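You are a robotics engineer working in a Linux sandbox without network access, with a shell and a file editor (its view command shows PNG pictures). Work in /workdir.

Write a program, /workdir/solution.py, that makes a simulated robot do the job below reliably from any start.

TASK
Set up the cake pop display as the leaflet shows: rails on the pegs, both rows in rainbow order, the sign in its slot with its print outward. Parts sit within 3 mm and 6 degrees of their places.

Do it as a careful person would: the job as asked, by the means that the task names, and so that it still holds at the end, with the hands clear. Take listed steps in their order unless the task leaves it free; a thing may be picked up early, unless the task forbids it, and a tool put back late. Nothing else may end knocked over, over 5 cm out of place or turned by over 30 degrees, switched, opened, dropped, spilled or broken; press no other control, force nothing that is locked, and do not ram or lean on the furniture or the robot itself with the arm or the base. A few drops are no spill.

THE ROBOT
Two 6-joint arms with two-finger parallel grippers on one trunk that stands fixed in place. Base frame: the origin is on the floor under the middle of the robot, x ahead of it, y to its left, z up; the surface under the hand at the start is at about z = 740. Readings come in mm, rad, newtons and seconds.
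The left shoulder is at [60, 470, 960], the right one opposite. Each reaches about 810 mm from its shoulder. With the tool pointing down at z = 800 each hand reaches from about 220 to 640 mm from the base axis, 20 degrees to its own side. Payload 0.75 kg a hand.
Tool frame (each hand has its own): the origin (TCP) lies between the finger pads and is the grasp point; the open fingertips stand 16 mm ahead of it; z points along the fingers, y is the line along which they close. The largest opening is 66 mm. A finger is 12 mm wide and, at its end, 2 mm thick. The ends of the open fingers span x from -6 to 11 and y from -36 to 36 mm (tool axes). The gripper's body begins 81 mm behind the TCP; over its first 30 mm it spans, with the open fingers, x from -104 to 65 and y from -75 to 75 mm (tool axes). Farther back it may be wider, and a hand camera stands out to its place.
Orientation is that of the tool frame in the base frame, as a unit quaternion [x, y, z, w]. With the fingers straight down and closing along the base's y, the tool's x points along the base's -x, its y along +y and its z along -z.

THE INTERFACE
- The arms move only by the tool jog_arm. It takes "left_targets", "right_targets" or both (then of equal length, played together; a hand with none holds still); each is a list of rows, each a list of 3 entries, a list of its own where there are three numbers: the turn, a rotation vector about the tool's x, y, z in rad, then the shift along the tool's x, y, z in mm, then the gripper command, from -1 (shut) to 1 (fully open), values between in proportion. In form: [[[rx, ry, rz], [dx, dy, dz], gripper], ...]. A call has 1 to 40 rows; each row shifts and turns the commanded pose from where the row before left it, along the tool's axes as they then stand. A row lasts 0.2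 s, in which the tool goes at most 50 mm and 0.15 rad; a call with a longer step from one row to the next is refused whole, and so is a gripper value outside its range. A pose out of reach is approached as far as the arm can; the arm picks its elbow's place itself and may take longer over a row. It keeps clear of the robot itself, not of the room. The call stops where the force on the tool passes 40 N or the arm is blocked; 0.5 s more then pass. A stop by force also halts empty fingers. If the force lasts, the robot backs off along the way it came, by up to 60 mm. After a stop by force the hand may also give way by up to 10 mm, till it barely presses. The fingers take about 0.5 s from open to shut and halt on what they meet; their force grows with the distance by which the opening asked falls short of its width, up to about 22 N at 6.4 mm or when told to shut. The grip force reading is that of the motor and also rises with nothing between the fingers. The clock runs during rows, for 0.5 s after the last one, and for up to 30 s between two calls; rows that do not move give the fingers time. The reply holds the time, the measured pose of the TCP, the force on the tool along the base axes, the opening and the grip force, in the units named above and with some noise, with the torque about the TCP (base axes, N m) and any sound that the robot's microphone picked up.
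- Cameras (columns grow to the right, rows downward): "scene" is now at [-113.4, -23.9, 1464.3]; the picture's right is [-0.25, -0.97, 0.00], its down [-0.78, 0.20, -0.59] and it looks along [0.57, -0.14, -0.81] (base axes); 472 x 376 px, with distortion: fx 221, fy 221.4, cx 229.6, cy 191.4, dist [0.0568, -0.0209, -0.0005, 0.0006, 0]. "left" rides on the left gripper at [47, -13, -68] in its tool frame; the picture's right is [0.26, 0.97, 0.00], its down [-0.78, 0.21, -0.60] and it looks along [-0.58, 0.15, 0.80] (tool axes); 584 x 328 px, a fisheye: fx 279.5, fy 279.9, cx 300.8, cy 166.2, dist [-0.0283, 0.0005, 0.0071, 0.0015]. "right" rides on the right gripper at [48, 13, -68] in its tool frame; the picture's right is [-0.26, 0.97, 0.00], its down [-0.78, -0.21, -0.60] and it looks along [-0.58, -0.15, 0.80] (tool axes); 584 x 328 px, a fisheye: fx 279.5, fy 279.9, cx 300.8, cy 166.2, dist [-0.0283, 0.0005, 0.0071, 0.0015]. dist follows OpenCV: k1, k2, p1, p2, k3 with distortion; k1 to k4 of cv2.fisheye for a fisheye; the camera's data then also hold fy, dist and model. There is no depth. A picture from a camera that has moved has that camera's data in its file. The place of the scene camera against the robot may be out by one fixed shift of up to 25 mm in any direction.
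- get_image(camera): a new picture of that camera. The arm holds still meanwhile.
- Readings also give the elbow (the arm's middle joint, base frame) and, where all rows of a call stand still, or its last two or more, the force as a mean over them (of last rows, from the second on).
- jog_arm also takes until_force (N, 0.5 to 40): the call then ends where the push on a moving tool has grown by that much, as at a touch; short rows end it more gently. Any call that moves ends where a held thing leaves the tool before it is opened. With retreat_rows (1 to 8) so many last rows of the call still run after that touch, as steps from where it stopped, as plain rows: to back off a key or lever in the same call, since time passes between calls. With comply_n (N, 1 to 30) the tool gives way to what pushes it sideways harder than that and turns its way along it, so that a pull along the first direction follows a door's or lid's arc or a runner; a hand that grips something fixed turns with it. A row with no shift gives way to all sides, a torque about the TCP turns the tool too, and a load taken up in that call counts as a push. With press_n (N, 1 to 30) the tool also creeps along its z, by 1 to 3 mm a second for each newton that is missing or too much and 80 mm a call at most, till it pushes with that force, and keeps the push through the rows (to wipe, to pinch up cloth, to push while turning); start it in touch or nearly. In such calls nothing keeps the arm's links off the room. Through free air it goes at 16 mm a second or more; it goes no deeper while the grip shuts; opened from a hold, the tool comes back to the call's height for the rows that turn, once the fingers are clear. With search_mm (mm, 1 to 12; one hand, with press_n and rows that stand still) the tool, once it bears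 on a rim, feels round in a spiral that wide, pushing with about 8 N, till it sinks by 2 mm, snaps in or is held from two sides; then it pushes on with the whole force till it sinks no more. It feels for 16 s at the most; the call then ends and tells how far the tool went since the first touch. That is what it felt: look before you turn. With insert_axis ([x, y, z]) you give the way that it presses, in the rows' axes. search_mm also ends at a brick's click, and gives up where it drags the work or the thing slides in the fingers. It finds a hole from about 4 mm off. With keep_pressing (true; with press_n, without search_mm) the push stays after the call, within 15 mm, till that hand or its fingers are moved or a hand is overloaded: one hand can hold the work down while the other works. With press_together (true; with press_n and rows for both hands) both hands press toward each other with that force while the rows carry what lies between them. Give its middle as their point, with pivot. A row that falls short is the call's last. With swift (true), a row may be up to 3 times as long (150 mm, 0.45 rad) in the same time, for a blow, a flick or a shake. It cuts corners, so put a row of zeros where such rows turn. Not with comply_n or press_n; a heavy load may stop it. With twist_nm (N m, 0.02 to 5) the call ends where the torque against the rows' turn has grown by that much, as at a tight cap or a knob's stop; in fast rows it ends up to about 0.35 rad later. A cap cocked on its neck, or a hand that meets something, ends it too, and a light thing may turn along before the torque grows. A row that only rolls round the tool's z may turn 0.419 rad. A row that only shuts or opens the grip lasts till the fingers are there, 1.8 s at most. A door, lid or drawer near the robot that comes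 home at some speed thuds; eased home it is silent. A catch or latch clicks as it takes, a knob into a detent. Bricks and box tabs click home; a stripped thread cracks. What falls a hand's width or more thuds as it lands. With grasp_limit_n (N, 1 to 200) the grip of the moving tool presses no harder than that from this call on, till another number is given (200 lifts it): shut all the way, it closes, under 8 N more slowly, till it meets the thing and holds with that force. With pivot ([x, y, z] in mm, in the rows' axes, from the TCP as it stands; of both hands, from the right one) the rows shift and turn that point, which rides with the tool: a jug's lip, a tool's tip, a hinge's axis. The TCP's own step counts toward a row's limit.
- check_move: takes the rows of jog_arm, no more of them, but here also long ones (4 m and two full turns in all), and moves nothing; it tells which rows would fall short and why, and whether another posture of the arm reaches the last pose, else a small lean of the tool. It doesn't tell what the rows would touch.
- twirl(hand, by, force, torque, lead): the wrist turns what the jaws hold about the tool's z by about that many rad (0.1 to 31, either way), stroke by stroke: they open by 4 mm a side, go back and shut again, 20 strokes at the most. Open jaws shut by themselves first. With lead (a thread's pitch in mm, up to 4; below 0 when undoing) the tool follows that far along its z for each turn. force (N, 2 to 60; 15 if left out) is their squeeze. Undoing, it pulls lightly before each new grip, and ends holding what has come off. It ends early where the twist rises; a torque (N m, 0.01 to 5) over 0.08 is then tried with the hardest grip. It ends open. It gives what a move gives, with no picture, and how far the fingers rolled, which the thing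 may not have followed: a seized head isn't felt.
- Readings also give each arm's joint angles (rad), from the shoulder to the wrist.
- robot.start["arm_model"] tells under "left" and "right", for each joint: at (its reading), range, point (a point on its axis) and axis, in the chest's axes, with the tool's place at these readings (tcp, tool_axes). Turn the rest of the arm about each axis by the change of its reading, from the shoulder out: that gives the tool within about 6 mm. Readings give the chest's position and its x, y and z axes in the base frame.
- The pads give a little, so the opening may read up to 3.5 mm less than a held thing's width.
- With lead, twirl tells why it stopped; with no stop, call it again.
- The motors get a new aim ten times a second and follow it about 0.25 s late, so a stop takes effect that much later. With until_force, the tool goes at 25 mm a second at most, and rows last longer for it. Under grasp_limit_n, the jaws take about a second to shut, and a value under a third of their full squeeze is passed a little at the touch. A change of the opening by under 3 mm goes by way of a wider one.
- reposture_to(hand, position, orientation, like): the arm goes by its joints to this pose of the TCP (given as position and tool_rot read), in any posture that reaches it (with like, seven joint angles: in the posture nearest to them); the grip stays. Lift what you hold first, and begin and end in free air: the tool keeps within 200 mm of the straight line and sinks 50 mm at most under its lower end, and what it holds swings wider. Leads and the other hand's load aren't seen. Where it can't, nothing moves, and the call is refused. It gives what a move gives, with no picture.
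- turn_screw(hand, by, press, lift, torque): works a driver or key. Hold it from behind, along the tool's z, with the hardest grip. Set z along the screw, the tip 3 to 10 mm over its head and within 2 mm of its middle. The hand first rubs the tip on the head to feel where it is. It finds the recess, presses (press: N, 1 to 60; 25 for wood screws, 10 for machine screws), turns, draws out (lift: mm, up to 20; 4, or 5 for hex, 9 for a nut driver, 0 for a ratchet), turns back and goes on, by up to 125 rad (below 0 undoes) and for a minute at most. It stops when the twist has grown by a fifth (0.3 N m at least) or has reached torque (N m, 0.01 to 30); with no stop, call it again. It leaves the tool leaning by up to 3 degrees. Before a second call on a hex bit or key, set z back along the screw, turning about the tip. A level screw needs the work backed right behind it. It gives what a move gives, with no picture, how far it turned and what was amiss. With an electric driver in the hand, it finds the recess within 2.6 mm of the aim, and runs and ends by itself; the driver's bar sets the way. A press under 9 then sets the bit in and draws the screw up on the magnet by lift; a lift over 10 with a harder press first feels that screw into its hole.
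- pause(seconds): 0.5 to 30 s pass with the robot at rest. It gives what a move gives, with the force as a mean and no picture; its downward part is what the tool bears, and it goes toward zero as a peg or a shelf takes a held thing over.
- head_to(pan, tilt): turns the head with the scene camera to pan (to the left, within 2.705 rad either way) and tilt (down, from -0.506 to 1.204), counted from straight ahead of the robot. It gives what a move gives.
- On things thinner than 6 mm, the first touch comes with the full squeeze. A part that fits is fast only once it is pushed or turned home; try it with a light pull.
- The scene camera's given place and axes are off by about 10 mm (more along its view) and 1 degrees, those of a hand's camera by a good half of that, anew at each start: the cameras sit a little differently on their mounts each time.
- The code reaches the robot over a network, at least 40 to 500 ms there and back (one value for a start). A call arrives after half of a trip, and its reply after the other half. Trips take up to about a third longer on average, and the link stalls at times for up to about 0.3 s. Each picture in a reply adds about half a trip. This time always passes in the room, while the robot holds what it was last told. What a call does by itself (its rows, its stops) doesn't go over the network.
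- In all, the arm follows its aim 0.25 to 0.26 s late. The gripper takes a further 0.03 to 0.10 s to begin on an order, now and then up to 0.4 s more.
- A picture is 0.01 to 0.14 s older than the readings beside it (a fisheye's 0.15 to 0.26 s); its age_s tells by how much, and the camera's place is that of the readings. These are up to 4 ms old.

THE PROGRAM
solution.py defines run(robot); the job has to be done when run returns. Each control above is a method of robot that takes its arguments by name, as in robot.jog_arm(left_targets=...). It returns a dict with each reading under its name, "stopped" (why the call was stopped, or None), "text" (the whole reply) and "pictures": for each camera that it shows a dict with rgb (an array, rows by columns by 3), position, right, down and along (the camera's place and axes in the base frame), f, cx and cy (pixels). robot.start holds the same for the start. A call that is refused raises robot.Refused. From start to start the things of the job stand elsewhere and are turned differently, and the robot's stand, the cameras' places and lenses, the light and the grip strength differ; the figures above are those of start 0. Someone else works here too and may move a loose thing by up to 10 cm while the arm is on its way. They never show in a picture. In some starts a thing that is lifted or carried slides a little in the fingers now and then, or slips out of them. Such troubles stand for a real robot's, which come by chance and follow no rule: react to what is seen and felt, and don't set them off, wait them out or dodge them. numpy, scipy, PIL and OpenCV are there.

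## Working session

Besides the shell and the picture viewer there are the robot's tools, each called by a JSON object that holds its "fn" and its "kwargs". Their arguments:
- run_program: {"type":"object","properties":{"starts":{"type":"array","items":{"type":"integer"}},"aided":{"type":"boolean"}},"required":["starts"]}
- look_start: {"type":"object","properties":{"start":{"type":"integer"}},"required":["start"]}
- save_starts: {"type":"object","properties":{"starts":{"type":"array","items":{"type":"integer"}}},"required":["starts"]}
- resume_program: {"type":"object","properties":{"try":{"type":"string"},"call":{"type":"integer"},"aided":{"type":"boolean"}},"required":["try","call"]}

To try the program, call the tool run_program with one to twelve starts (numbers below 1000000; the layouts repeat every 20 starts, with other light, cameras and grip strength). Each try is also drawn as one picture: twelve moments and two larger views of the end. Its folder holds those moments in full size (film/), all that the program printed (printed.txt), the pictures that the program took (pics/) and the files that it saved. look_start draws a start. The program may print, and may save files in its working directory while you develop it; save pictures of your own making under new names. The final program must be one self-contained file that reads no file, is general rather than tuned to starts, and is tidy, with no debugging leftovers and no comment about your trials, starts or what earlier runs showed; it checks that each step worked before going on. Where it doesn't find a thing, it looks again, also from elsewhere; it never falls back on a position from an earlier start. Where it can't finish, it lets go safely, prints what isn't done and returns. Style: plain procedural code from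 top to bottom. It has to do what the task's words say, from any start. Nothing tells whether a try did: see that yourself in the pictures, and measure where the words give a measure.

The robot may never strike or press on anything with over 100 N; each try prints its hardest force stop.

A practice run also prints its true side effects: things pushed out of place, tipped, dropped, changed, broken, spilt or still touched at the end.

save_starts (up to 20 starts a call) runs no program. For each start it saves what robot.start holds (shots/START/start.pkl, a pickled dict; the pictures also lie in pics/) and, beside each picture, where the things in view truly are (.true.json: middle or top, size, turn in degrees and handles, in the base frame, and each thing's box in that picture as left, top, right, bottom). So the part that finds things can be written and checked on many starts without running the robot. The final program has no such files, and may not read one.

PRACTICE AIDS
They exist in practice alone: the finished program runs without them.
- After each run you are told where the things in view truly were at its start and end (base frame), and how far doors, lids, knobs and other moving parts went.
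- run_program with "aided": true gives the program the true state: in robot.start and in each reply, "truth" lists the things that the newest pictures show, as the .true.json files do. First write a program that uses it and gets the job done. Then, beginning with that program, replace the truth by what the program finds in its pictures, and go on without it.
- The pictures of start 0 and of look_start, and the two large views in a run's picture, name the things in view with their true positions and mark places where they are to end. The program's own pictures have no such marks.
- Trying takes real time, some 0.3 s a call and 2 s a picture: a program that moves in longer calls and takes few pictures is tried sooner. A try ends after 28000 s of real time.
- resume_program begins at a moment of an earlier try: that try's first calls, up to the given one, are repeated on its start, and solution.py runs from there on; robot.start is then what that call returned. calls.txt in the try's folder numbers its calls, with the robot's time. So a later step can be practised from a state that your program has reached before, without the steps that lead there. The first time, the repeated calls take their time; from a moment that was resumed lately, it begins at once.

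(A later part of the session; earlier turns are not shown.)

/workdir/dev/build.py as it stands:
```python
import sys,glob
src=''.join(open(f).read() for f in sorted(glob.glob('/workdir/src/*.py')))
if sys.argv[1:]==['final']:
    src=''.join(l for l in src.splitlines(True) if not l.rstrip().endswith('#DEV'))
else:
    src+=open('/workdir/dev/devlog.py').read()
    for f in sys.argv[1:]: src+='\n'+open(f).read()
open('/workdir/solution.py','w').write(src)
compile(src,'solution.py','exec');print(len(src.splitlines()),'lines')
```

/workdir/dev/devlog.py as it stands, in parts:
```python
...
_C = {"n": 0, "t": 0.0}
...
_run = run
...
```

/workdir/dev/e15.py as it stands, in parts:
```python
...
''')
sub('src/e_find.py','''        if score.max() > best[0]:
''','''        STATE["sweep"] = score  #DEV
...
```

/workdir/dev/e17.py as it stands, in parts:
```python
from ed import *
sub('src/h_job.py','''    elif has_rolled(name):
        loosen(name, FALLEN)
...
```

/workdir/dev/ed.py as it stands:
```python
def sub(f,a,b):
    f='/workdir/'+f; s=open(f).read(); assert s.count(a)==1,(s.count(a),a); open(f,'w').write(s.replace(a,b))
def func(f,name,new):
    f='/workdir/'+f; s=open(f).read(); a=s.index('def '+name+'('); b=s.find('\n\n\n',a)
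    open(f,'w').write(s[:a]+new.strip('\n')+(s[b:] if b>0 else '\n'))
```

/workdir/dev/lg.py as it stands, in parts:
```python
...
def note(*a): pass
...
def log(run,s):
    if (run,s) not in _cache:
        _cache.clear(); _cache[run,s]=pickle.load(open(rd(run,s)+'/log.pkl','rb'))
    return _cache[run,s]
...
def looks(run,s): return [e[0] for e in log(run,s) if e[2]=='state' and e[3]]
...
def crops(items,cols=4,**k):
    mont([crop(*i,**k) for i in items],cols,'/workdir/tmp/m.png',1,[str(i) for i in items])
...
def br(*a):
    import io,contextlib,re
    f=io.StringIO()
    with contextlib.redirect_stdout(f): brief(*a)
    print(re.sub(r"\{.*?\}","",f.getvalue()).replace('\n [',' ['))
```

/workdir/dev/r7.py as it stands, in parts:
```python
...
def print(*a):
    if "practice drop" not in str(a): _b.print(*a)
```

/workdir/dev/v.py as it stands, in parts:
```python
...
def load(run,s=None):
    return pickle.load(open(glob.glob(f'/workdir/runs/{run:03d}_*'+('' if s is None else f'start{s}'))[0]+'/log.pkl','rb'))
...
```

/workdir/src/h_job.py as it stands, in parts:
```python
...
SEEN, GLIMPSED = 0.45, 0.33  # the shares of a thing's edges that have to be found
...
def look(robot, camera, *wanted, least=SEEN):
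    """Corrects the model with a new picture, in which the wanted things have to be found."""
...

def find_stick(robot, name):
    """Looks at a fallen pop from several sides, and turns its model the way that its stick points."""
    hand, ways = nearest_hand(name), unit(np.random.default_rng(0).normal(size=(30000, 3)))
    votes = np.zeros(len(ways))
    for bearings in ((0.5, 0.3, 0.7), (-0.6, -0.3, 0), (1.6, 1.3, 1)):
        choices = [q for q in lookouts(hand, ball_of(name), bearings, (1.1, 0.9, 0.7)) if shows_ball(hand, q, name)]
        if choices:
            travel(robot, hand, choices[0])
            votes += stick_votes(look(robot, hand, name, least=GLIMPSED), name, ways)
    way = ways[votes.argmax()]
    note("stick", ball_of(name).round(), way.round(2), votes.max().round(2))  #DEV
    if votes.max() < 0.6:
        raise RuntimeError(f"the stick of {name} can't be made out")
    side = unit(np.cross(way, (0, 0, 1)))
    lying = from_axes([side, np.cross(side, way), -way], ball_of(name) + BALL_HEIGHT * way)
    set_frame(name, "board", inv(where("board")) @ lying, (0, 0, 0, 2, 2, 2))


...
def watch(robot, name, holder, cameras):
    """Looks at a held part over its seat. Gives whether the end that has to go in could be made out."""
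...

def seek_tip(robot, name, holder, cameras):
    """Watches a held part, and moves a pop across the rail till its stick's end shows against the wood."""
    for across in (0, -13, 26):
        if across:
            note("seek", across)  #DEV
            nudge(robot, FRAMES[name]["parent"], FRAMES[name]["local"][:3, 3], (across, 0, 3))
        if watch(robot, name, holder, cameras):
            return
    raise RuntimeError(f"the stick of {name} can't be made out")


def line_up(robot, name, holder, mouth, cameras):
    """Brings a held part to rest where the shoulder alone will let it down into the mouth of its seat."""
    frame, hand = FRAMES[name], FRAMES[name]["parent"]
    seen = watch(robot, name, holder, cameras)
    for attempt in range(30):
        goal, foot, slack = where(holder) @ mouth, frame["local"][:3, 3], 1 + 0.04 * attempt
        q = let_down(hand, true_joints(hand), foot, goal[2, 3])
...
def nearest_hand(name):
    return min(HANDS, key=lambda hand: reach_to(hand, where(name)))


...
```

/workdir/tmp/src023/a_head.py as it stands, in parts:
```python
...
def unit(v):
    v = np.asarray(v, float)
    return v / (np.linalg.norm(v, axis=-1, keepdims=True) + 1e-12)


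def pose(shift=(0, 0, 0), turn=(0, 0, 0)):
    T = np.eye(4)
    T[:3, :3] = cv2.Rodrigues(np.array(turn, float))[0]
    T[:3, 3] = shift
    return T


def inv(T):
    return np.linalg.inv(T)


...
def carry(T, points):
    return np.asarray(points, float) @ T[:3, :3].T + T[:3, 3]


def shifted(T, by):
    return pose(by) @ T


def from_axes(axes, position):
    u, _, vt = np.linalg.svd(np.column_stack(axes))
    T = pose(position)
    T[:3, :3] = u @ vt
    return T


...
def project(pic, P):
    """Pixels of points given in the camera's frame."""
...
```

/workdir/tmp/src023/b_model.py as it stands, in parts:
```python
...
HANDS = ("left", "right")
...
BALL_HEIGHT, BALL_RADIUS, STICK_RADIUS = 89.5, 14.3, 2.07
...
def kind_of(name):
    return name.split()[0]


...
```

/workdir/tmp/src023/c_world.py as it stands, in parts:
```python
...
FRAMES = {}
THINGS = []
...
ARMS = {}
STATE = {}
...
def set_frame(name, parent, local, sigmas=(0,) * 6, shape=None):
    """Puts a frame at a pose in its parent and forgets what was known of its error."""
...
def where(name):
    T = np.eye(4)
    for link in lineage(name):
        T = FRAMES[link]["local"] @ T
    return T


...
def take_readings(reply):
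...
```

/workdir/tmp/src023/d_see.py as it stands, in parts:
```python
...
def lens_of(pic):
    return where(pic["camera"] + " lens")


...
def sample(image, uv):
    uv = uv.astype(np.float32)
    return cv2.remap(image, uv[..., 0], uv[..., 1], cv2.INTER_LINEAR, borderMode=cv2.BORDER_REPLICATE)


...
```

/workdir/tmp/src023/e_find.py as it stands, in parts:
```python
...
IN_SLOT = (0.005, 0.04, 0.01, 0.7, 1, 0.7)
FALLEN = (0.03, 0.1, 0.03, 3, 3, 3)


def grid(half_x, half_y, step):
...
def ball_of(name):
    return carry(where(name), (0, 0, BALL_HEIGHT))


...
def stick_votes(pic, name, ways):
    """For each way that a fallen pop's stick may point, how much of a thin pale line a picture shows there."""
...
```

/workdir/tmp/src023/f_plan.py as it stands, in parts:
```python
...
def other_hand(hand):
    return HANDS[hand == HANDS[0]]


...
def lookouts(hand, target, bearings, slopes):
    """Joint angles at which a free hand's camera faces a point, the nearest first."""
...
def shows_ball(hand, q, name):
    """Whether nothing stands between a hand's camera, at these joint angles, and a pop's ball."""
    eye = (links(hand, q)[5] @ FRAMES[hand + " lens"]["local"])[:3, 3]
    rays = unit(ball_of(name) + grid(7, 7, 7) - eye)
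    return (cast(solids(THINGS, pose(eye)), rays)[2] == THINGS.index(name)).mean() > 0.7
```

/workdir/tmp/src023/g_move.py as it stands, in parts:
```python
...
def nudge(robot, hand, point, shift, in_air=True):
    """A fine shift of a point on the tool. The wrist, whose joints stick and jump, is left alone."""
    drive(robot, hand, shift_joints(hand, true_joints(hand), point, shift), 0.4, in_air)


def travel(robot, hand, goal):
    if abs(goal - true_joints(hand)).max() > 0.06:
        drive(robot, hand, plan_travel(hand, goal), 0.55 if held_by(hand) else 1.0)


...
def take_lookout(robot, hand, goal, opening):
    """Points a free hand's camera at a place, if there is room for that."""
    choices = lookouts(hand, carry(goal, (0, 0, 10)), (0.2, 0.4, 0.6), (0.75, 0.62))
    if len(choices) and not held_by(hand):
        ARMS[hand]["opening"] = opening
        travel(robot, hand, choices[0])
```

{"fn": "run_program", "kwargs": {"starts": [112,113,114,115,116,117,118,119,120,121,122,123]}}

```text
start 112: the program ran to its end; ended at 568 s after 447 calls; force stops 0; side effects: none; picture: runs/023_start112/film.png
truly, at the start (base frame, mm): stepped display stand middle [489.0, -30.0, 794.0], turned -90.0 degrees; wooden rail middle [363.0, -30.0, 761.0], turned -90.0 degrees; wooden rail middle [295.0, -30.0, 761.0], turned -90.0 degrees; red cake pop middle [408.0, 202.0, 806.0], turned -90.0 degrees; orange cake pop middle [408.0, 263.0, 806.0], turned -90.0 degrees; yellow cake pop middle [528.0, 202.0, 806.0], turned -90.0 degrees; green cake pop middle [468.0, 261.0, 806.0], turned -90.0 degrees; blue cake pop middle [468.0, 201.0, 806.0], turned -90.0 degrees; purple cake pop middle [528.0, 261.0, 806.0], turned -90.0 degrees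; red cake pop middle [468.0, -261.0, 805.0], turned -90.0 degrees; orange cake pop middle [468.0, -321.0, 805.0], turned -90.0 degrees; yellow cake pop middle [528.0, -261.0, 805.0], turned -90.0 degrees; green cake pop middle [528.0, -321.0, 805.0], turned -90.0 degrees; blue cake pop middle [408.0, -261.0, 805.0], turned -90.0 degrees; purple cake pop middle [408.0, -321.0, 805.0], turned -90.0 degrees; name sign middle [311.0, -302.0, 774.0], turned -90.0 degrees
truly, at the end (base frame, mm): stepped display stand middle [489.0, -29.0, 795.0], turned -90.0 degrees; wooden rail middle [534.0, -30.0, 837.0], turned -90.0 degrees; wooden rail middle [476.0, -30.0, 795.0], turned -90.0 degrees; red cake pop middle [536.0, 83.0, 881.0], turned -123.0 degrees; orange cake pop middle [536.0, 37.0, 881.0], turned -133.0 degrees; yellow cake pop middle [476.0, -9.0, 839.0], turned -120.0 degrees; green cake pop middle [477.0, -55.0, 839.0], turned -159.0 degrees; blue cake pop middle [478.0, -101.0, 839.0], turned -120.0 degrees; purple cake pop middle [477.0, -147.0, 839.0], turned 1.0 degrees; red cake pop middle [478.0, 87.0, 839.0], turned -39.0 degrees; orange cake pop middle [479.0, 42.0, 839.0], turned -28.0 degrees; yellow cake pop middle [532.0, -5.0, 881.0], turned -10.0 degrees; green cake pop middle [532.0, -51.0, 881.0], turned 2.0 degrees; blue cake pop middle [537.0, -96.0, 881.0], turned -67.0 degrees; purple cake pop middle [537.0, -142.0, 881.0], turned -63.0 degrees; name sign middle [433.0, -29.0, 774.0], turned -90.0 degrees
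The display is set up.
t 567.2 calls 447 cpu 64

start 113: the program ran to its end; ended at 622 s after 439 calls; force stops 0; side effects: none; picture: runs/023_start113/film.png
truly, at the start (base frame, mm): stepped display stand middle [489.0, -30.0, 794.0], turned -90.0 degrees; wooden rail middle [363.0, -30.0, 761.0], turned -90.0 degrees; wooden rail middle [295.0, -30.0, 761.0], turned -90.0 degrees; red cake pop middle [408.0, 201.0, 806.0], turned -90.0 degrees; orange cake pop middle [408.0, 262.0, 806.0], turned -90.0 degrees; yellow cake pop middle [528.0, 201.0, 806.0], turned -90.0 degrees; green cake pop middle [468.0, 260.0, 806.0], turned -90.0 degrees; blue cake pop middle [468.0, 200.0, 806.0], turned -90.0 degrees; purple cake pop middle [528.0, 260.0, 806.0], turned -90.0 degrees; red cake pop middle [468.0, -261.0, 805.0], turned -90.0 degrees; orange cake pop middle [468.0, -321.0, 805.0], turned -90.0 degrees; yellow cake pop middle [528.0, -261.0, 805.0], turned -90.0 degrees; green cake pop middle [528.0, -320.0, 805.0], turned -90.0 degrees; blue cake pop middle [408.0, -261.0, 805.0], turned -90.0 degrees; purple cake pop middle [408.0, -321.0, 805.0], turned -90.0 degrees; name sign middle [311.0, -302.0, 774.0], turned -90.0 degrees
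truly, at the end (base frame, mm): stepped display stand middle [489.0, -30.0, 795.0], turned -90.0 degrees; wooden rail middle [535.0, -30.0, 837.0], turned -90.0 degrees; wooden rail middle [477.0, -30.0, 795.0], turned -90.0 degrees; red cake pop middle [536.0, 83.0, 881.0], turned -135.0 degrees; orange cake pop middle [536.0, 37.0, 881.0], turned -132.0 degrees; yellow cake pop middle [479.0, -9.0, 839.0], turned -121.0 degrees; green cake pop middle [477.0, -55.0, 839.0], turned -121.0 degrees; blue cake pop middle [475.0, -101.0, 839.0], turned -131.0 degrees; purple cake pop middle [478.0, -143.0, 839.0], turned 0.0 degrees; red cake pop middle [479.0, 87.0, 839.0], turned -38.0 degrees; orange cake pop middle [479.0, 41.0, 839.0], turned -37.0 degrees; yellow cake pop middle [532.0, -5.0, 881.0], turned 7.0 degrees; green cake pop middle [536.0, -51.0, 881.0], turned 2.0 degrees; blue cake pop middle [537.0, -97.0, 881.0], turned -67.0 degrees; purple cake pop middle [537.0, -143.0, 881.0], turned -60.0 degrees; name sign middle [433.0, -30.0, 774.0], turned -90.0 degrees
Looking again: rail 2 not seen where expected
The display is set up.
t 620.5 calls 439 cpu 65

start 114: the program ran to its end; ended at 754 s after 486 calls; force stops 0; side effects: none; picture: runs/023_start114/film.png
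truly, at the start (base frame, mm): stepped display stand middle [489.0, -30.0, 794.0], turned -90.0 degrees; wooden rail middle [363.0, -30.0, 761.0], turned -90.0 degrees; wooden rail middle [295.0, -30.0, 761.0], turned -90.0 degrees; red cake pop middle [408.0, 201.0, 806.0], turned -90.0 degrees; orange cake pop middle [408.0, 262.0, 806.0], turned -90.0 degrees; yellow cake pop middle [528.0, 202.0, 806.0], turned -90.0 degrees; green cake pop middle [468.0, 260.0, 806.0], turned -90.0 degrees; blue cake pop middle [468.0, 200.0, 806.0], turned -90.0 degrees; purple cake pop middle [528.0, 260.0, 806.0], turned -90.0 degrees; red cake pop middle [468.0, -261.0, 805.0], turned -90.0 degrees; orange cake pop middle [468.0, -321.0, 805.0], turned -90.0 degrees; yellow cake pop middle [528.0, -261.0, 805.0], turned -90.0 degrees; green cake pop middle [528.0, -321.0, 805.0], turned -90.0 degrees; blue cake pop middle [408.0, -261.0, 805.0], turned -90.0 degrees; purple cake pop middle [408.0, -321.0, 805.0], turned -90.0 degrees; name sign middle [311.0, -302.0, 774.0], turned -90.0 degrees
truly, at the end (base frame, mm): stepped display stand middle [489.0, -29.0, 794.0], turned -90.0 degrees; wooden rail middle [535.0, -30.0, 837.0], turned -90.0 degrees; wooden rail middle [477.0, -30.0, 795.0], turned -90.0 degrees; red cake pop middle [537.0, 83.0, 881.0], turned -132.0 degrees; orange cake pop middle [537.0, 37.0, 881.0], turned -130.0 degrees; yellow cake pop middle [478.0, -9.0, 839.0], turned -112.0 degrees; green cake pop middle [479.0, -55.0, 839.0], turned -163.0 degrees; blue cake pop middle [476.0, -101.0, 839.0], turned -121.0 degrees; purple cake pop middle [474.0, -142.0, 838.0], turned -27.0 degrees; red cake pop middle [474.0, 87.0, 839.0], turned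 -43.0 degrees; orange cake pop middle [478.0, 41.0, 839.0], turned -39.0 degrees; yellow cake pop middle [537.0, -5.0, 881.0], turned -169.0 degrees; green cake pop middle [537.0, -51.0, 881.0], turned 1.0 degrees; blue cake pop middle [538.0, -96.0, 880.0], turned -67.0 degrees; purple cake pop middle [538.0, -143.0, 880.0], turned -63.0 degrees; name sign middle [433.0, -30.0, 773.0], turned -90.0 degrees
Looking again: rail 1 not seen where expected
The display is set up.
t 751.6 calls 486 cpu 66

start 115: the program ran to its end; ended at 643 s after 459 calls; force stops 0; side effects: none; picture: runs/023_start115/film.png
truly, at the start (base frame, mm): stepped display stand middle [489.0, -30.0, 794.0], turned -90.0 degrees; wooden rail middle [363.0, -30.0, 761.0], turned -90.0 degrees; wooden rail middle [295.0, -30.0, 761.0], turned -90.0 degrees; red cake pop middle [408.0, 201.0, 806.0], turned -90.0 degrees; orange cake pop middle [408.0, 263.0, 806.0], turned -90.0 degrees; yellow cake pop middle [528.0, 202.0, 806.0], turned -90.0 degrees; green cake pop middle [468.0, 260.0, 806.0], turned -90.0 degrees; blue cake pop middle [468.0, 200.0, 806.0], turned -90.0 degrees; purple cake pop middle [528.0, 260.0, 806.0], turned -90.0 degrees; red cake pop middle [468.0, -261.0, 805.0], turned -90.0 degrees; orange cake pop middle [468.0, -321.0, 805.0], turned -90.0 degrees; yellow cake pop middle [528.0, -261.0, 805.0], turned -90.0 degrees; green cake pop middle [528.0, -321.0, 805.0], turned -90.0 degrees; blue cake pop middle [408.0, -261.0, 805.0], turned -90.0 degrees; purple cake pop middle [408.0, -321.0, 805.0], turned -90.0 degrees; name sign middle [311.0, -302.0, 774.0], turned -90.0 degrees
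truly, at the end (base frame, mm): stepped display stand middle [489.0, -30.0, 794.0], turned -90.0 degrees; wooden rail middle [535.0, -30.0, 837.0], turned -90.0 degrees; wooden rail middle [477.0, -30.0, 795.0], turned -90.0 degrees; red cake pop middle [536.0, 83.0, 881.0], turned -136.0 degrees; orange cake pop middle [537.0, 37.0, 881.0], turned -132.0 degrees; yellow cake pop middle [478.0, -10.0, 839.0], turned -117.0 degrees; green cake pop middle [477.0, -56.0, 839.0], turned -121.0 degrees; blue cake pop middle [477.0, -101.0, 839.0], turned -142.0 degrees; purple cake pop middle [480.0, -143.0, 839.0], turned -17.0 degrees; red cake pop middle [478.0, 87.0, 839.0], turned -41.0 degrees; orange cake pop middle [479.0, 41.0, 839.0], turned -27.0 degrees; yellow cake pop middle [537.0, -5.0, 881.0], turned -171.0 degrees; green cake pop middle [537.0, -51.0, 881.0], turned 7.0 degrees; blue cake pop middle [537.0, -97.0, 881.0], turned -58.0 degrees; purple cake pop middle [537.0, -143.0, 881.0], turned -50.0 degrees; name sign middle [433.0, -30.0, 773.0], turned -90.0 degrees
The display is set up.
t 641.6 calls 459 cpu 66

start 116: the program ran to its end; ended at 590 s after 490 calls; force stops 0; side effects: none; picture: runs/023_start116/film.png
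truly, at the start (base frame, mm): stepped display stand middle [489.0, -30.0, 794.0], turned -90.0 degrees; wooden rail middle [363.0, -30.0, 761.0], turned -90.0 degrees; wooden rail middle [295.0, -30.0, 761.0], turned -90.0 degrees; red cake pop middle [408.0, 202.0, 806.0], turned -90.0 degrees; orange cake pop middle [408.0, 263.0, 806.0], turned -90.0 degrees; yellow cake pop middle [528.0, 202.0, 806.0], turned -90.0 degrees; green cake pop middle [468.0, 261.0, 806.0], turned -90.0 degrees; blue cake pop middle [468.0, 201.0, 806.0], turned -90.0 degrees; purple cake pop middle [528.0, 261.0, 806.0], turned -90.0 degrees; red cake pop middle [468.0, -261.0, 805.0], turned -90.0 degrees; orange cake pop middle [468.0, -321.0, 805.0], turned -90.0 degrees; yellow cake pop middle [528.0, -261.0, 805.0], turned -90.0 degrees; green cake pop middle [528.0, -321.0, 805.0], turned -90.0 degrees; blue cake pop middle [408.0, -261.0, 805.0], turned -90.0 degrees; purple cake pop middle [408.0, -321.0, 805.0], turned -90.0 degrees; name sign middle [311.0, -302.0, 774.0], turned -90.0 degrees
truly, at the end (base frame, mm): stepped display stand middle [489.0, -29.0, 795.0], turned -90.0 degrees; wooden rail middle [535.0, -30.0, 837.0], turned -90.0 degrees; wooden rail middle [476.0, -29.0, 795.0], turned -90.0 degrees; red cake pop middle [537.0, 83.0, 881.0], turned -133.0 degrees; orange cake pop middle [537.0, 37.0, 881.0], turned -132.0 degrees; yellow cake pop middle [479.0, -9.0, 839.0], turned -112.0 degrees; green cake pop middle [479.0, -55.0, 839.0], turned -114.0 degrees; blue cake pop middle [478.0, -100.0, 839.0], turned -132.0 degrees; purple cake pop middle [476.0, -142.0, 839.0], turned -35.0 degrees; red cake pop middle [477.0, 88.0, 839.0], turned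 -25.0 degrees; orange cake pop middle [478.0, 42.0, 839.0], turned -36.0 degrees; yellow cake pop middle [537.0, -5.0, 881.0], turned -169.0 degrees; green cake pop middle [532.0, -50.0, 881.0], turned -23.0 degrees; blue cake pop middle [537.0, -96.0, 881.0], turned -67.0 degrees; purple cake pop middle [537.0, -142.0, 881.0], turned -67.0 degrees; name sign middle [433.0, -29.0, 774.0], turned -90.0 degrees
Looking again: the right arm stopped: stopped in row 9 (right hand): the held thing left the tool; the commanded pose is now the measured one
Looking again: the fingers have met something on their way to rail 2
Looking again: the fingers have met something on their way to rail 2
The display is set up.
t 589.6 calls 490 cpu 85

start 117: the program ran to its end; ended at 579 s after 433 calls; force stops 0; side effects: none; picture: runs/023_start117/film.png
truly, at the start (base frame, mm): stepped display stand middle [496.0, -51.0, 794.0], turned -89.0 degrees; wooden rail middle [370.0, -54.0, 760.0], turned -89.0 degrees; wooden rail middle [302.0, -56.0, 760.0], turned -89.0 degrees; red cake pop middle [406.0, 180.0, 805.0], turned -89.0 degrees; orange cake pop middle [405.0, 240.0, 805.0], turned -89.0 degrees; yellow cake pop middle [527.0, 183.0, 805.0], turned -89.0 degrees; green cake pop middle [465.0, 242.0, 805.0], turned -89.0 degrees; blue cake pop middle [466.0, 182.0, 805.0], turned -89.0 degrees; purple cake pop middle [525.0, 243.0, 805.0], turned -89.0 degrees; red cake pop middle [477.0, -282.0, 805.0], turned -89.0 degrees; orange cake pop middle [478.0, -342.0, 805.0], turned -89.0 degrees; yellow cake pop middle [537.0, -281.0, 805.0], turned -89.0 degrees; green cake pop middle [538.0, -341.0, 805.0], turned -89.0 degrees; blue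 cake pop middle [417.0, -284.0, 805.0], turned -89.0 degrees; purple cake pop middle [418.0, -344.0, 805.0], turned -89.0 degrees; name sign middle [324.0, -327.0, 774.0], turned -89.0 degrees
truly, at the end (base frame, mm): stepped display stand middle [496.0, -51.0, 794.0], turned -89.0 degrees; wooden rail middle [542.0, -51.0, 836.0], turned -89.0 degrees; wooden rail middle [484.0, -51.0, 794.0], turned -89.0 degrees; red cake pop middle [541.0, 62.0, 880.0], turned -99.0 degrees; orange cake pop middle [542.0, 16.0, 880.0], turned -120.0 degrees; yellow cake pop middle [486.0, -30.0, 838.0], turned -110.0 degrees; green cake pop middle [483.0, -76.0, 838.0], turned -153.0 degrees; blue cake pop middle [484.0, -123.0, 838.0], turned -151.0 degrees; purple cake pop middle [488.0, -166.0, 838.0], turned -125.0 degrees; red cake pop middle [481.0, 66.0, 838.0], turned -37.0 degrees; orange cake pop middle [483.0, 20.0, 838.0], turned -48.0 degrees; yellow cake pop middle [543.0, -28.0, 880.0], turned -170.0 degrees; green cake pop middle [544.0, -72.0, 880.0], turned 2.0 degrees; blue cake pop middle [546.0, -117.0, 880.0], turned -66.0 degrees; purple cake pop middle [546.0, -164.0, 880.0], turned -59.0 degrees; name sign middle [440.0, -53.0, 773.0], turned -89.0 degrees
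The display is set up.
t 577.8 calls 433 cpu 59

start 118: the program ran to its end; ended at 551 s after 441 calls; force stops 0; side effects: none; picture: runs/023_start118/film.png
truly, at the start (base frame, mm): stepped display stand middle [490.0, -37.0, 794.0], turned -89.0 degrees; wooden rail middle [364.0, -40.0, 761.0], turned -89.0 degrees; wooden rail middle [296.0, -41.0, 761.0], turned -89.0 degrees; red cake pop middle [403.0, 194.0, 806.0], turned -89.0 degrees; orange cake pop middle [402.0, 253.0, 806.0], turned -89.0 degrees; yellow cake pop middle [523.0, 196.0, 806.0], turned -89.0 degrees; green cake pop middle [462.0, 253.0, 806.0], turned -89.0 degrees; blue cake pop middle [463.0, 194.0, 806.0], turned -89.0 degrees; purple cake pop middle [522.0, 254.0, 806.0], turned -89.0 degrees; red cake pop middle [474.0, -268.0, 805.0], turned -89.0 degrees; orange cake pop middle [476.0, -328.0, 805.0], turned -89.0 degrees; yellow cake pop middle [534.0, -267.0, 805.0], turned -89.0 degrees; green cake pop middle [536.0, -327.0, 805.0], turned -89.0 degrees; blue cake pop middle [414.0, -269.0, 805.0], turned -89.0 degrees; purple cake pop middle [416.0, -329.0, 805.0], turned -89.0 degrees; name sign middle [319.0, -313.0, 774.0], turned -89.0 degrees
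truly, at the end (base frame, mm): stepped display stand middle [490.0, -37.0, 794.0], turned -89.0 degrees; wooden rail middle [536.0, -36.0, 837.0], turned -89.0 degrees; wooden rail middle [478.0, -37.0, 795.0], turned -89.0 degrees; red cake pop middle [535.0, 78.0, 881.0], turned -122.0 degrees; orange cake pop middle [536.0, 31.0, 881.0], turned -130.0 degrees; yellow cake pop middle [479.0, -15.0, 839.0], turned -122.0 degrees; green cake pop middle [479.0, -62.0, 839.0], turned -118.0 degrees; blue cake pop middle [482.0, -108.0, 839.0], turned -139.0 degrees; purple cake pop middle [483.0, -150.0, 839.0], turned 3.0 degrees; red cake pop middle [477.0, 80.0, 839.0], turned -35.0 degrees; orange cake pop middle [477.0, 30.0, 839.0], turned -39.0 degrees; yellow cake pop middle [537.0, -15.0, 881.0], turned -169.0 degrees; green cake pop middle [538.0, -57.0, 881.0], turned 1.0 degrees; blue cake pop middle [540.0, -103.0, 881.0], turned -69.0 degrees; purple cake pop middle [541.0, -150.0, 881.0], turned -58.0 degrees; name sign middle [434.0, -38.0, 773.0], turned -89.0 degrees
The display is set up.
t 550.1 calls 441 cpu 62

start 119: the program ran to its end; ended at 594 s after 451 calls; force stops 0; side effects: none; picture: runs/023_start119/film.png
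truly, at the start (base frame, mm): stepped display stand middle [489.0, -30.0, 794.0], turned -90.0 degrees; wooden rail middle [363.0, -30.0, 761.0], turned -90.0 degrees; wooden rail middle [295.0, -30.0, 761.0], turned -90.0 degrees; red cake pop middle [408.0, 201.0, 806.0], turned -90.0 degrees; orange cake pop middle [408.0, 263.0, 806.0], turned -90.0 degrees; yellow cake pop middle [528.0, 202.0, 806.0], turned -90.0 degrees; green cake pop middle [468.0, 260.0, 806.0], turned -90.0 degrees; blue cake pop middle [468.0, 200.0, 806.0], turned -90.0 degrees; purple cake pop middle [528.0, 260.0, 806.0], turned -90.0 degrees; red cake pop middle [468.0, -261.0, 805.0], turned -90.0 degrees; orange cake pop middle [468.0, -321.0, 805.0], turned -90.0 degrees; yellow cake pop middle [528.0, -261.0, 805.0], turned -90.0 degrees; green cake pop middle [528.0, -321.0, 805.0], turned -90.0 degrees; blue cake pop middle [408.0, -261.0, 805.0], turned -90.0 degrees; purple cake pop middle [408.0, -321.0, 805.0], turned -90.0 degrees; name sign middle [311.0, -302.0, 774.0], turned -90.0 degrees
truly, at the end (base frame, mm): stepped display stand middle [489.0, -29.0, 794.0], turned -90.0 degrees; wooden rail middle [534.0, -30.0, 837.0], turned -90.0 degrees; wooden rail middle [477.0, -30.0, 795.0], turned -90.0 degrees; red cake pop middle [536.0, 83.0, 881.0], turned -135.0 degrees; orange cake pop middle [537.0, 37.0, 881.0], turned -78.0 degrees; yellow cake pop middle [529.0, 199.0, 806.0], turned -90.0 degrees; green cake pop middle [468.0, 259.0, 806.0], turned -89.0 degrees; blue cake pop middle [344.0, -58.0, 757.0], turned 99.0 degrees; purple cake pop middle [476.0, -147.0, 839.0], turned -42.0 degrees; red cake pop middle [475.0, 88.0, 839.0], turned -23.0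 degrees; orange cake pop middle [479.0, 37.0, 839.0], turned -23.0 degrees; yellow cake pop middle [537.0, -9.0, 881.0], turned -169.0 degrees; green cake pop middle [536.0, -51.0, 881.0], turned 1.0 degrees; blue cake pop middle [537.0, -96.0, 880.0], turned -63.0 degrees; purple cake pop middle [536.0, -143.0, 880.0], turned -50.0 degrees; name sign middle [311.0, -302.0, 774.0], turned -90.0 degrees
Looking again: the stick of pop blue 1 can't be made out
Looking again: the stick of pop blue 1 can't be made out
Looking again: the stick of pop blue 1 can't be made out
Looking again: the stick of pop blue 1 can't be made out
Looking again: the stick of pop blue 1 can't be made out
Looking again: the stick of pop blue 1 can't be made out
While letting go: the stick of pop blue 1 can't be made out
While letting go: pop blue 1 had to be laid down
Not done: the yellow pop of the front row, the green pop of the front row, the blue pop of the front row, the sign.
t 594.0 calls 451 cpu 68

start 120: the program ran to its end; ended at 659 s after 452 calls; force stops 0; side effects: none; picture: runs/023_start120/film.png
truly, at the start (base frame, mm): stepped display stand middle [488.0, -50.0, 794.0], turned -88.0 degrees; wooden rail middle [362.0, -54.0, 760.0], turned -88.0 degrees; wooden rail middle [294.0, -56.0, 760.0], turned -88.0 degrees; red cake pop middle [396.0, 181.0, 805.0], turned -88.0 degrees; orange cake pop middle [394.0, 241.0, 805.0], turned -88.0 degrees; yellow cake pop middle [517.0, 185.0, 805.0], turned -88.0 degrees; green cake pop middle [454.0, 243.0, 805.0], turned -88.0 degrees; blue cake pop middle [456.0, 183.0, 805.0], turned -88.0 degrees; purple cake pop middle [514.0, 245.0, 805.0], turned -88.0 degrees; red cake pop middle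 [471.0, -281.0, 805.0], turned -88.0 degrees; orange cake pop middle [473.0, -341.0, 805.0], turned -88.0 degrees; yellow cake pop middle [531.0, -279.0, 805.0], turned -88.0 degrees; green cake pop middle [533.0, -339.0, 805.0], turned -88.0 degrees; blue cake pop middle [411.0, -283.0, 805.0], turned -88.0 degrees; purple cake pop middle [413.0, -343.0, 805.0], turned -88.0 degrees; name sign middle [319.0, -327.0, 774.0], turned -88.0 degrees
truly, at the end (base frame, mm): stepped display stand middle [488.0, -50.0, 794.0], turned -88.0 degrees; wooden rail middle [534.0, -49.0, 836.0], turned -88.0 degrees; wooden rail middle [476.0, -50.0, 794.0], turned -88.0 degrees; red cake pop middle [531.0, 64.0, 880.0], turned -129.0 degrees; orange cake pop middle [532.0, 18.0, 880.0], turned -124.0 degrees; yellow cake pop middle [477.0, -29.0, 838.0], turned -119.0 degrees; green cake pop middle [476.0, -75.0, 838.0], turned -139.0 degrees; blue cake pop middle [477.0, -121.0, 838.0], turned -159.0 degrees; purple cake pop middle [482.0, -162.0, 838.0], turned -68.0 degrees; red cake pop middle [474.0, 67.0, 838.0], turned -43.0 degrees; orange cake pop middle [475.0, 21.0, 838.0], turned -47.0 degrees; yellow cake pop middle [535.0, -25.0, 880.0], turned -160.0 degrees; green cake pop middle [534.0, -69.0, 880.0], turned 28.0 degrees; blue cake pop middle [538.0, -116.0, 880.0], turned -76.0 degrees; purple cake pop middle [540.0, -162.0, 880.0], turned -67.0 degrees; name sign middle [432.0, -52.0, 773.0], turned -88.0 degrees
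The display is set up.
t 657.2 calls 452 cpu 61

start 121: the program ran to its end; ended at 653 s after 481 calls; force stops 0; side effects: none; picture: runs/023_start121/film.png
truly, at the start (base frame, mm): stepped display stand middle [489.0, -30.0, 794.0], turned -90.0 degrees; wooden rail middle [363.0, -30.0, 761.0], turned -90.0 degrees; wooden rail middle [295.0, -30.0, 761.0], turned -90.0 degrees; red cake pop middle [408.0, 201.0, 806.0], turned -90.0 degrees; orange cake pop middle [408.0, 263.0, 806.0], turned -90.0 degrees; yellow cake pop middle [528.0, 202.0, 806.0], turned -90.0 degrees; green cake pop middle [468.0, 261.0, 806.0], turned -90.0 degrees; blue cake pop middle [468.0, 201.0, 806.0], turned -90.0 degrees; purple cake pop middle [528.0, 261.0, 806.0], turned -90.0 degrees; red cake pop middle [468.0, -261.0, 805.0], turned -90.0 degrees; orange cake pop middle [468.0, -321.0, 805.0], turned -90.0 degrees; yellow cake pop middle [528.0, -261.0, 805.0], turned -90.0 degrees; green cake pop middle [528.0, -320.0, 805.0], turned -90.0 degrees; blue cake pop middle [408.0, -261.0, 805.0], turned -90.0 degrees; purple cake pop middle [408.0, -321.0, 805.0], turned -90.0 degrees; name sign middle [311.0, -302.0, 774.0], turned -90.0 degrees
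truly, at the end (base frame, mm): stepped display stand middle [489.0, -30.0, 794.0], turned -90.0 degrees; wooden rail middle [535.0, -30.0, 837.0], turned -90.0 degrees; wooden rail middle [476.0, -29.0, 795.0], turned -90.0 degrees; red cake pop middle [536.0, 83.0, 881.0], turned -124.0 degrees; orange cake pop middle [536.0, 37.0, 881.0], turned -132.0 degrees; yellow cake pop middle [479.0, -8.0, 839.0], turned -126.0 degrees; green cake pop middle [476.0, -55.0, 839.0], turned -153.0 degrees; blue cake pop middle [477.0, -100.0, 839.0], turned -131.0 degrees; purple cake pop middle [475.0, -146.0, 839.0], turned -17.0 degrees; red cake pop middle [475.0, 88.0, 839.0], turned -41.0 degrees; orange cake pop middle [477.0, 42.0, 839.0], turned -29.0 degrees; yellow cake pop middle [537.0, -5.0, 881.0], turned -170.0 degrees; green cake pop middle [533.0, -51.0, 881.0], turned 9.0 degrees; blue cake pop middle [538.0, -96.0, 881.0], turned -67.0 degrees; purple cake pop middle [537.0, -142.0, 881.0], turned -61.0 degrees; name sign middle [433.0, -30.0, 773.0], turned -90.0 degrees
Looking again: the right arm stopped: stopped in row 4 (right hand): the held thing left the tool; the commanded pose is now the measured one
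The display is set up.
t 651.9 calls 481 cpu 72

start 122: the program ran to its end; ended at 647 s after 455 calls; force stops 0; side effects: none; picture: runs/023_start122/film.png
truly, at the start (base frame, mm): stepped display stand middle [495.0, -39.0, 794.0], turned -90.0 degrees; wooden rail middle [369.0, -40.0, 761.0], turned -90.0 degrees; wooden rail middle [301.0, -40.0, 761.0], turned -90.0 degrees; red cake pop middle [412.0, 194.0, 806.0], turned -90.0 degrees; orange cake pop middle [412.0, 254.0, 806.0], turned -90.0 degrees; yellow cake pop middle [532.0, 195.0, 806.0], turned -90.0 degrees; green cake pop middle [471.0, 253.0, 806.0], turned -90.0 degrees; blue cake pop middle [472.0, 195.0, 806.0], turned -90.0 degrees; purple cake pop middle [532.0, 252.0, 806.0], turned -90.0 degrees; red cake pop middle [475.0, -269.0, 805.0], turned -90.0 degrees; orange cake pop middle [476.0, -329.0, 805.0], turned -90.0 degrees; yellow cake pop middle [535.0, -269.0, 805.0], turned -90.0 degrees; green cake pop middle [536.0, -329.0, 805.0], turned -90.0 degrees; blue cake pop middle [415.0, -270.0, 805.0], turned -90.0 degrees; purple cake pop middle [416.0, -330.0, 805.0], turned -90.0 degrees; name sign middle [319.0, -312.0, 774.0], turned -90.0 degrees
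truly, at the end (base frame, mm): stepped display stand middle [495.0, -38.0, 795.0], turned -90.0 degrees; wooden rail middle [540.0, -39.0, 837.0], turned -90.0 degrees; wooden rail middle [483.0, -38.0, 795.0], turned -89.0 degrees; red cake pop middle [542.0, 74.0, 881.0], turned -132.0 degrees; orange cake pop middle [541.0, 28.0, 881.0], turned -130.0 degrees; yellow cake pop middle [484.0, -17.0, 839.0], turned -135.0 degrees; green cake pop middle [484.0, -63.0, 839.0], turned -120.0 degrees; blue cake pop middle [483.0, -110.0, 839.0], turned -154.0 degrees; purple cake pop middle [486.0, -151.0, 839.0], turned -21.0 degrees; red cake pop middle [484.0, 79.0, 839.0], turned -25.0 degrees; orange cake pop middle [484.0, 33.0, 839.0], turned -36.0 degrees; yellow cake pop middle [542.0, -14.0, 881.0], turned -77.0 degrees; green cake pop middle [543.0, -60.0, 881.0], turned 1.0 degrees; blue cake pop middle [543.0, -105.0, 881.0], turned -62.0 degrees; purple cake pop middle [544.0, -151.0, 881.0], turned -60.0 degrees; name sign middle [439.0, -39.0, 774.0], turned -90.0 degrees
The display is set up.
t 645.7 calls 455 cpu 65

start 123: the program ran to its end; ended at 592 s after 468 calls; force stops 0; side effects: none; picture: runs/023_start123/film.png
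truly, at the start (base frame, mm): stepped display stand middle [493.0, -53.0, 794.0], turned -87.0 degrees; wooden rail middle [367.0, -59.0, 760.0], turned -87.0 degrees; wooden rail middle [299.0, -62.0, 760.0], turned -87.0 degrees; red cake pop middle [398.0, 177.0, 805.0], turned -87.0 degrees; orange cake pop middle [395.0, 236.0, 805.0], turned -87.0 degrees; yellow cake pop middle [518.0, 182.0, 805.0], turned -87.0 degrees; green cake pop middle [455.0, 239.0, 805.0], turned -87.0 degrees; blue cake pop middle [458.0, 179.0, 805.0], turned -87.0 degrees; purple cake pop middle [515.0, 242.0, 805.0], turned -87.0 degrees; red cake pop middle [479.0, -284.0, 805.0], turned -87.0 degrees; orange cake pop middle [482.0, -344.0, 805.0], turned -87.0 degrees; yellow cake pop middle [539.0, -281.0, 805.0], turned -87.0 degrees; green cake pop middle [542.0, -341.0, 805.0], turned -87.0 degrees; blue cake pop middle [419.0, -287.0, 805.0], turned -87.0 degrees; purple cake pop middle [422.0, -347.0, 805.0], turned -87.0 degrees; name sign middle [328.0, -333.0, 774.0], turned -87.0 degrees
truly, at the end (base frame, mm): stepped display stand middle [493.0, -53.0, 794.0], turned -87.0 degrees; wooden rail middle [539.0, -51.0, 836.0], turned -87.0 degrees; wooden rail middle [481.0, -54.0, 794.0], turned -87.0 degrees; red cake pop middle [535.0, 62.0, 880.0], turned -129.0 degrees; orange cake pop middle [536.0, 16.0, 880.0], turned -140.0 degrees; yellow cake pop middle [482.0, -33.0, 838.0], turned -120.0 degrees; green cake pop middle [483.0, -79.0, 838.0], turned -149.0 degrees; blue cake pop middle [484.0, -125.0, 838.0], turned -161.0 degrees; purple cake pop middle [486.0, -167.0, 838.0], turned -56.0 degrees; red cake pop middle [477.0, 63.0, 838.0], turned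 -45.0 degrees; orange cake pop middle [480.0, 17.0, 838.0], turned -43.0 degrees; yellow cake pop middle [535.0, -29.0, 880.0], turned -168.0 degrees; green cake pop middle [539.0, -72.0, 880.0], turned 23.0 degrees; blue cake pop middle [544.0, -118.0, 880.0], turned -72.0 degrees; purple cake pop middle [546.0, -163.0, 880.0], turned -67.0 degrees; name sign middle [437.0, -56.0, 773.0], turned -87.0 degrees
Looking again: the right arm stopped: stopped in row 10 (right hand): the held thing left the tool; the commanded pose is now the measured one
The display is set up.
t 590.9 calls 468 cpu 74
```

```bash
cd /workdir/dev; cat > q.py <<'EOF'
exec(open('lg.py').read())
L=log(23,119)
tr=[e[0] for e in L if e[2]=='trouble']
b=[e[0] for e in L if e[2]=='bring'][-1]
br(23,119,b,tr[0]+8); print(tr)
l=[n for n in looks(23,119) if b<n<=tr[0]];print(l)
l2=[n for n in looks(23,119) if n<=tr[4]]
crops([(23,119,n) for n in l[:7]+l2[-1:]],4,sc=1.5,half=(105,95),z=50)
EOF
python q.py | cut -c1-900
```

```text
119  89 #320seated(0.0,0.0,-0.5)
#320 t414 pop blue 1->rail 2 -69 left g9/52: 85 G(-0.5,1.2,-0.1) 87 G(-0.9,1.9,0.6) G(-0.4,1.4,-1.5) 86 G(-0.8,1.2,-1.3) gap28.4 [#330 ease [0.5 0.6 2.9] [-3. -1.  1.] [-17. -48.   0.]] [#331 ease [ 0.3 -0.1  9.6] [ 3.  0. -2.] [-17. -48.   0.]] 100/81 100/81 L(0.5,-2.7,11.2|19) L(-1.2,-0.9,2.9|15) L(-1.0,-0.4,5.4|16) L(-1.4,-0.5,6.1|19) L(0.3,0.7,6.1|19) 100/80 [#341 seek -13] 100/83 [#343 seek 26] 100/79 [#345 trouble the stick of pop blue 1 can't be made out] [#349 survey [] ] [#351 views ] [#351 lost []] 100/81

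[345, 361, 382, 403, 419, 436]
[323, 326, 328, 334, 336, 341, 343, 345]
```

View /workdir/tmp/m.png

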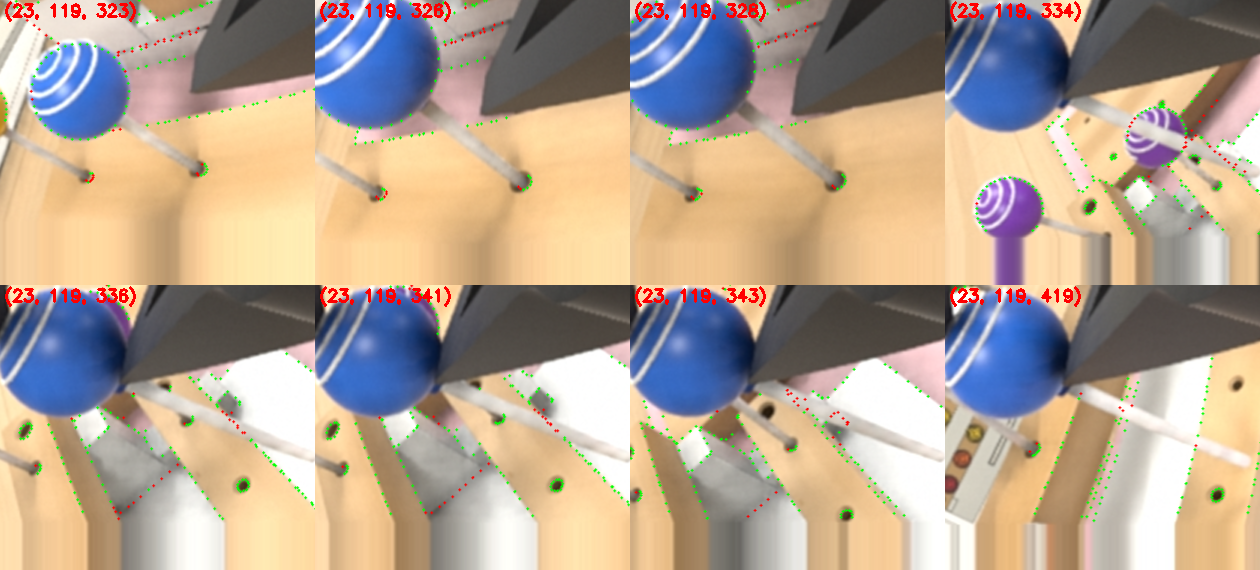

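```bash
cd /workdir/dev; cat > e18.py <<'EOF'
from ed import *
func('src/e_find.py','stick_votes','''def stick_votes(pic, name):
    """For each way that a pop's stick may point from its ball, how much of a thin pale line a picture shows there."""
    to_camera = inv(lens_of(pic))
    ball, axes = carry(to_camera, ball_of(name)), WAYS @ to_camera[:3, :3].T
    line = ball + axes * np.arange(20, BALL_HEIGHT, 4)[:, None, None]
    side = unit(np.cross(ball, axes))
    inside, left, right = (sample(pic["soft"], project(pic, line + aside * side)) for aside in (0, 4, -4))
    ridge = np.sqrt(np.maximum(((inside - left) * (inside - right)).sum(2), 0))
    return (np.minimum(ridge / 30, 1) * (inside.min(2) > 0.72 * inside.max(2))).mean(0)


def point_stick(name, votes):
    """Turns a pop's model about its ball, till its stick points the way that has most votes."""
    way, parent = WAYS[votes.argmax()], FRAMES[name]["parent"]
    note("stick", ball_of(name).round(), way.round(2), votes.max().round(2))  #DEV
    if votes.max() < 0.6:
        raise RuntimeError(f"the stick of {name} can't be made out")
    side = unit(np.cross(way, (0, 0, 1)))
    turned = from_axes([side, np.cross(side, way), -way], ball_of(name) + BALL_HEIGHT * way)
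    set_frame(name, parent, inv(where(parent)) @ turned, (0, 0, 0, 2, 2, 2))
''')
sub('src/e_find.py','FALLEN = (0.03, 0.1, 0.03, 3, 3, 3)\n','FALLEN = (0.03, 0.1, 0.03, 3, 3, 3)\nWAYS = unit(np.random.default_rng(0).normal(size=(30000, 3)))\n')
func('src/h_job.py','find_stick','''def find_stick(robot, name):
    """Looks at a fallen pop from several sides to see which way its stick points."""
    hand, votes = nearest_hand(name), np.zeros(len(WAYS))
    for bearings in ((0.5, 0.3, 0.7), (-0.6, -0.3, 0), (1.6, 1.3, 1)):
        choices = [q for q in lookouts(hand, ball_of(name), bearings, (1.1, 0.9, 0.7)) if shows_ball(hand, q, name)]
        if choices:
            travel(robot, hand, choices[0])
            votes += stick_votes(look(robot, hand, name, least=GLIMPSED), name)
    point_stick(name, votes)
''')
func('src/h_job.py','seek_tip','''def seek_tip(robot, name, holder, cameras):
    """Watches a held part, and moves a pop across the rail till its stick's end shows against the wood.

    Where it doesn't, both hands' cameras measure the stick anew for the next attempt.
    """
    hand = FRAMES[name]["parent"]
    for across in (0, -13, 26):
        if across:
            note("seek", across)  #DEV
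            nudge(robot, hand, FRAMES[name]["local"][:3, 3], (across, 0, 3))
        if watch(robot, name, holder, cameras):
            return
    take_lookout(robot, other_hand(hand), shifted(where(name), (0, 0, 30)), 66)
    nearness = -WAYS @ where(name)[:3, 2]
    point_stick(name, nearness * sum(stick_votes(look(robot, camera), name) for camera in HANDS))
    raise RuntimeError(f"the end of the stick of {name} is not where expected")
''')
EOF
python e18.py; cat > mkres.py <<'EOF'
# writes res.py: carries the logged model into a resumed practice run
import sys,pickle,base64,zlib,glob
r,s,n=map(int,sys.argv[1:4])
L=pickle.load(open(glob.glob(f'/workdir/runs/{r:03d}_*start{s}')[0]+'/log.pkl','rb'))
e=[e for e in L if e[0]==n and e[2]=='state'][0]
blob=base64.b64encode(zlib.compress(pickle.dumps(e[5:9]))).decode()
open('res.py','w').write(f'''
def new_model(start):
    import base64, zlib
    f, t, a, s = _pickle.loads(zlib.decompress(base64.b64decode("{blob}")))
    FRAMES.update(f); THINGS.extend(t); ARMS.update(a); STATE.update(s); STATE["cov"] = STATE["cov"].astype(float)
    STATE["tries"] = 0
    take_readings(start)
''')
EOF
python mkres.py 23 119 336; python build.py res.py
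```

```text
1945 lines
```

{"fn": "resume_program", "kwargs": {"try": "023_start119", "call": 336}}

```text
start 119: the program ran to its end; ended at 588 s after 111 calls; force stops 0; side effects: none; picture: runs/024_start119/film.png
truly, at the start (base frame, mm): stepped display stand middle [489.0, -30.0, 794.0], turned -90.0 degrees; wooden rail middle [363.0, -30.0, 761.0], turned -90.0 degrees; wooden rail middle [295.0, -30.0, 761.0], turned -90.0 degrees; red cake pop middle [408.0, 201.0, 806.0], turned -90.0 degrees; orange cake pop middle [408.0, 263.0, 806.0], turned -90.0 degrees; yellow cake pop middle [528.0, 202.0, 806.0], turned -90.0 degrees; green cake pop middle [468.0, 260.0, 806.0], turned -90.0 degrees; blue cake pop middle [468.0, 200.0, 806.0], turned -90.0 degrees; purple cake pop middle [528.0, 260.0, 806.0], turned -90.0 degrees; red cake pop middle [468.0, -261.0, 805.0], turned -90.0 degrees; orange cake pop middle [468.0, -321.0, 805.0], turned -90.0 degrees; yellow cake pop middle [528.0, -261.0, 805.0], turned -90.0 degrees; green cake pop middle [528.0, -321.0, 805.0], turned -90.0 degrees; blue cake pop middle [408.0, -261.0, 805.0], turned -90.0 degrees; purple cake pop middle [408.0, -321.0, 805.0], turned -90.0 degrees; name sign middle [311.0, -302.0, 774.0], turned -90.0 degrees
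truly, at the end (base frame, mm): stepped display stand middle [489.0, -29.0, 795.0], turned -90.0 degrees; wooden rail middle [535.0, -30.0, 837.0], turned -90.0 degrees; wooden rail middle [476.0, -30.0, 795.0], turned -90.0 degrees; red cake pop middle [537.0, 83.0, 881.0], turned -134.0 degrees; orange cake pop middle [537.0, 37.0, 881.0], turned -78.0 degrees; yellow cake pop middle [479.0, -10.0, 839.0], turned -113.0 degrees; green cake pop middle [479.0, -55.0, 839.0], turned -117.0 degrees; blue cake pop middle [475.0, -100.0, 839.0], turned -131.0 degrees; purple cake pop middle [475.0, -147.0, 839.0], turned -42.0 degrees; red cake pop middle [474.0, 88.0, 839.0], turned -23.0 degrees; orange cake pop middle [479.0, 36.0, 839.0], turned -23.0 degrees; yellow cake pop middle [538.0, -9.0, 881.0], turned -168.0 degrees; green cake pop middle [537.0, -51.0, 881.0], turned 1.0 degrees; blue cake pop middle [538.0, -102.0, 881.0], turned -67.0 degrees; purple cake pop middle [537.0, -143.0, 881.0], turned -50.0 degrees; name sign middle [433.0, -29.0, 774.0], turned -90.0 degrees
The display is set up.
t 587.2 calls 111 cpu 18
```

```bash
cd /workdir/dev; cat > q.py <<'EOF'
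exec(open('lg.py').read())
br(24,119,0,36)
EOF
python q.py | cut -c1-900
```

```text
119  [#4 survey [] ] [#6 views ] [#6 lost []] 100/80 100/82 L(-0.7,-0.4,13.1|17) L(-0.3,0.3,7.2|15) 100/81 [#12 seek -13] 100/83 [#14 seek 26] 100/77 L(10.8,-18.7,12.8|343) L(0.4,0.1,7.3|9) 100/68 L(-0.3,-0.5,6.3|5) 100/56 #21bite(0.5,-0.7,7.6) 100/42 #23down(0.6,-0.9,1.0) 84 #26seated(0.0,0.0,0.0)
#26 t476 pop green 2->rail 2 -23 left g7/52: 83 G(0.9,1.6,0.1) 92 G(1.1,1.6,1.6) G(0.4,1.4,0.2) 90 G(0.1,2.1,-0.4) gap28.1 [#35 ease [0.2 0.3 2. ] [ 4. -1.  1.] [-19. -32.   0.]] [#36 ease [-0.6  0.9  9.9] [ 1.  4. -2.] [-19. -32.   0.]]
```

```bash
cd /workdir/dev; cat > r8.py <<'EOF'
# practice only: gives the model of each held pop a wrong tilt once
_place = place
_rng = np.random.default_rng(5)
_done = set()
_carry_over = carry_over
def carry_over(robot, name, holder, mouth):
    if kind_of(name) == "pop" and name not in _done:
        _done.add(name)
        if len(_done) % 2 == _C["odd"]:
            f = FRAMES[name]; b = carry(f["local"], (0, 0, BALL_HEIGHT)); a = _rng.choice([-1, 1]) * _rng.uniform(0.33, 0.5)
            f["local"] = pose(b, (0, a, 0)) @ pose(-b) @ f["local"]
            note("tilt", round(a, 2))
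            raise RuntimeError("practice tilt " + name)
    return _carry_over(robot, name, holder, mouth)
def dev_run(robot):
    _C["odd"] = int(robot.start["pictures"]["scene"]["rgb"].sum()) % 2
    global _rng; _rng = np.random.default_rng(int(robot.start["pictures"]["scene"]["rgb"].sum()))
    _run(robot)
_C["limit"] = 1300
import builtins as _b
def print(*a):
    if "practice" not in str(a): _b.print(*a)
EOF
python build.py r8.py
```

```text
1960 lines
```

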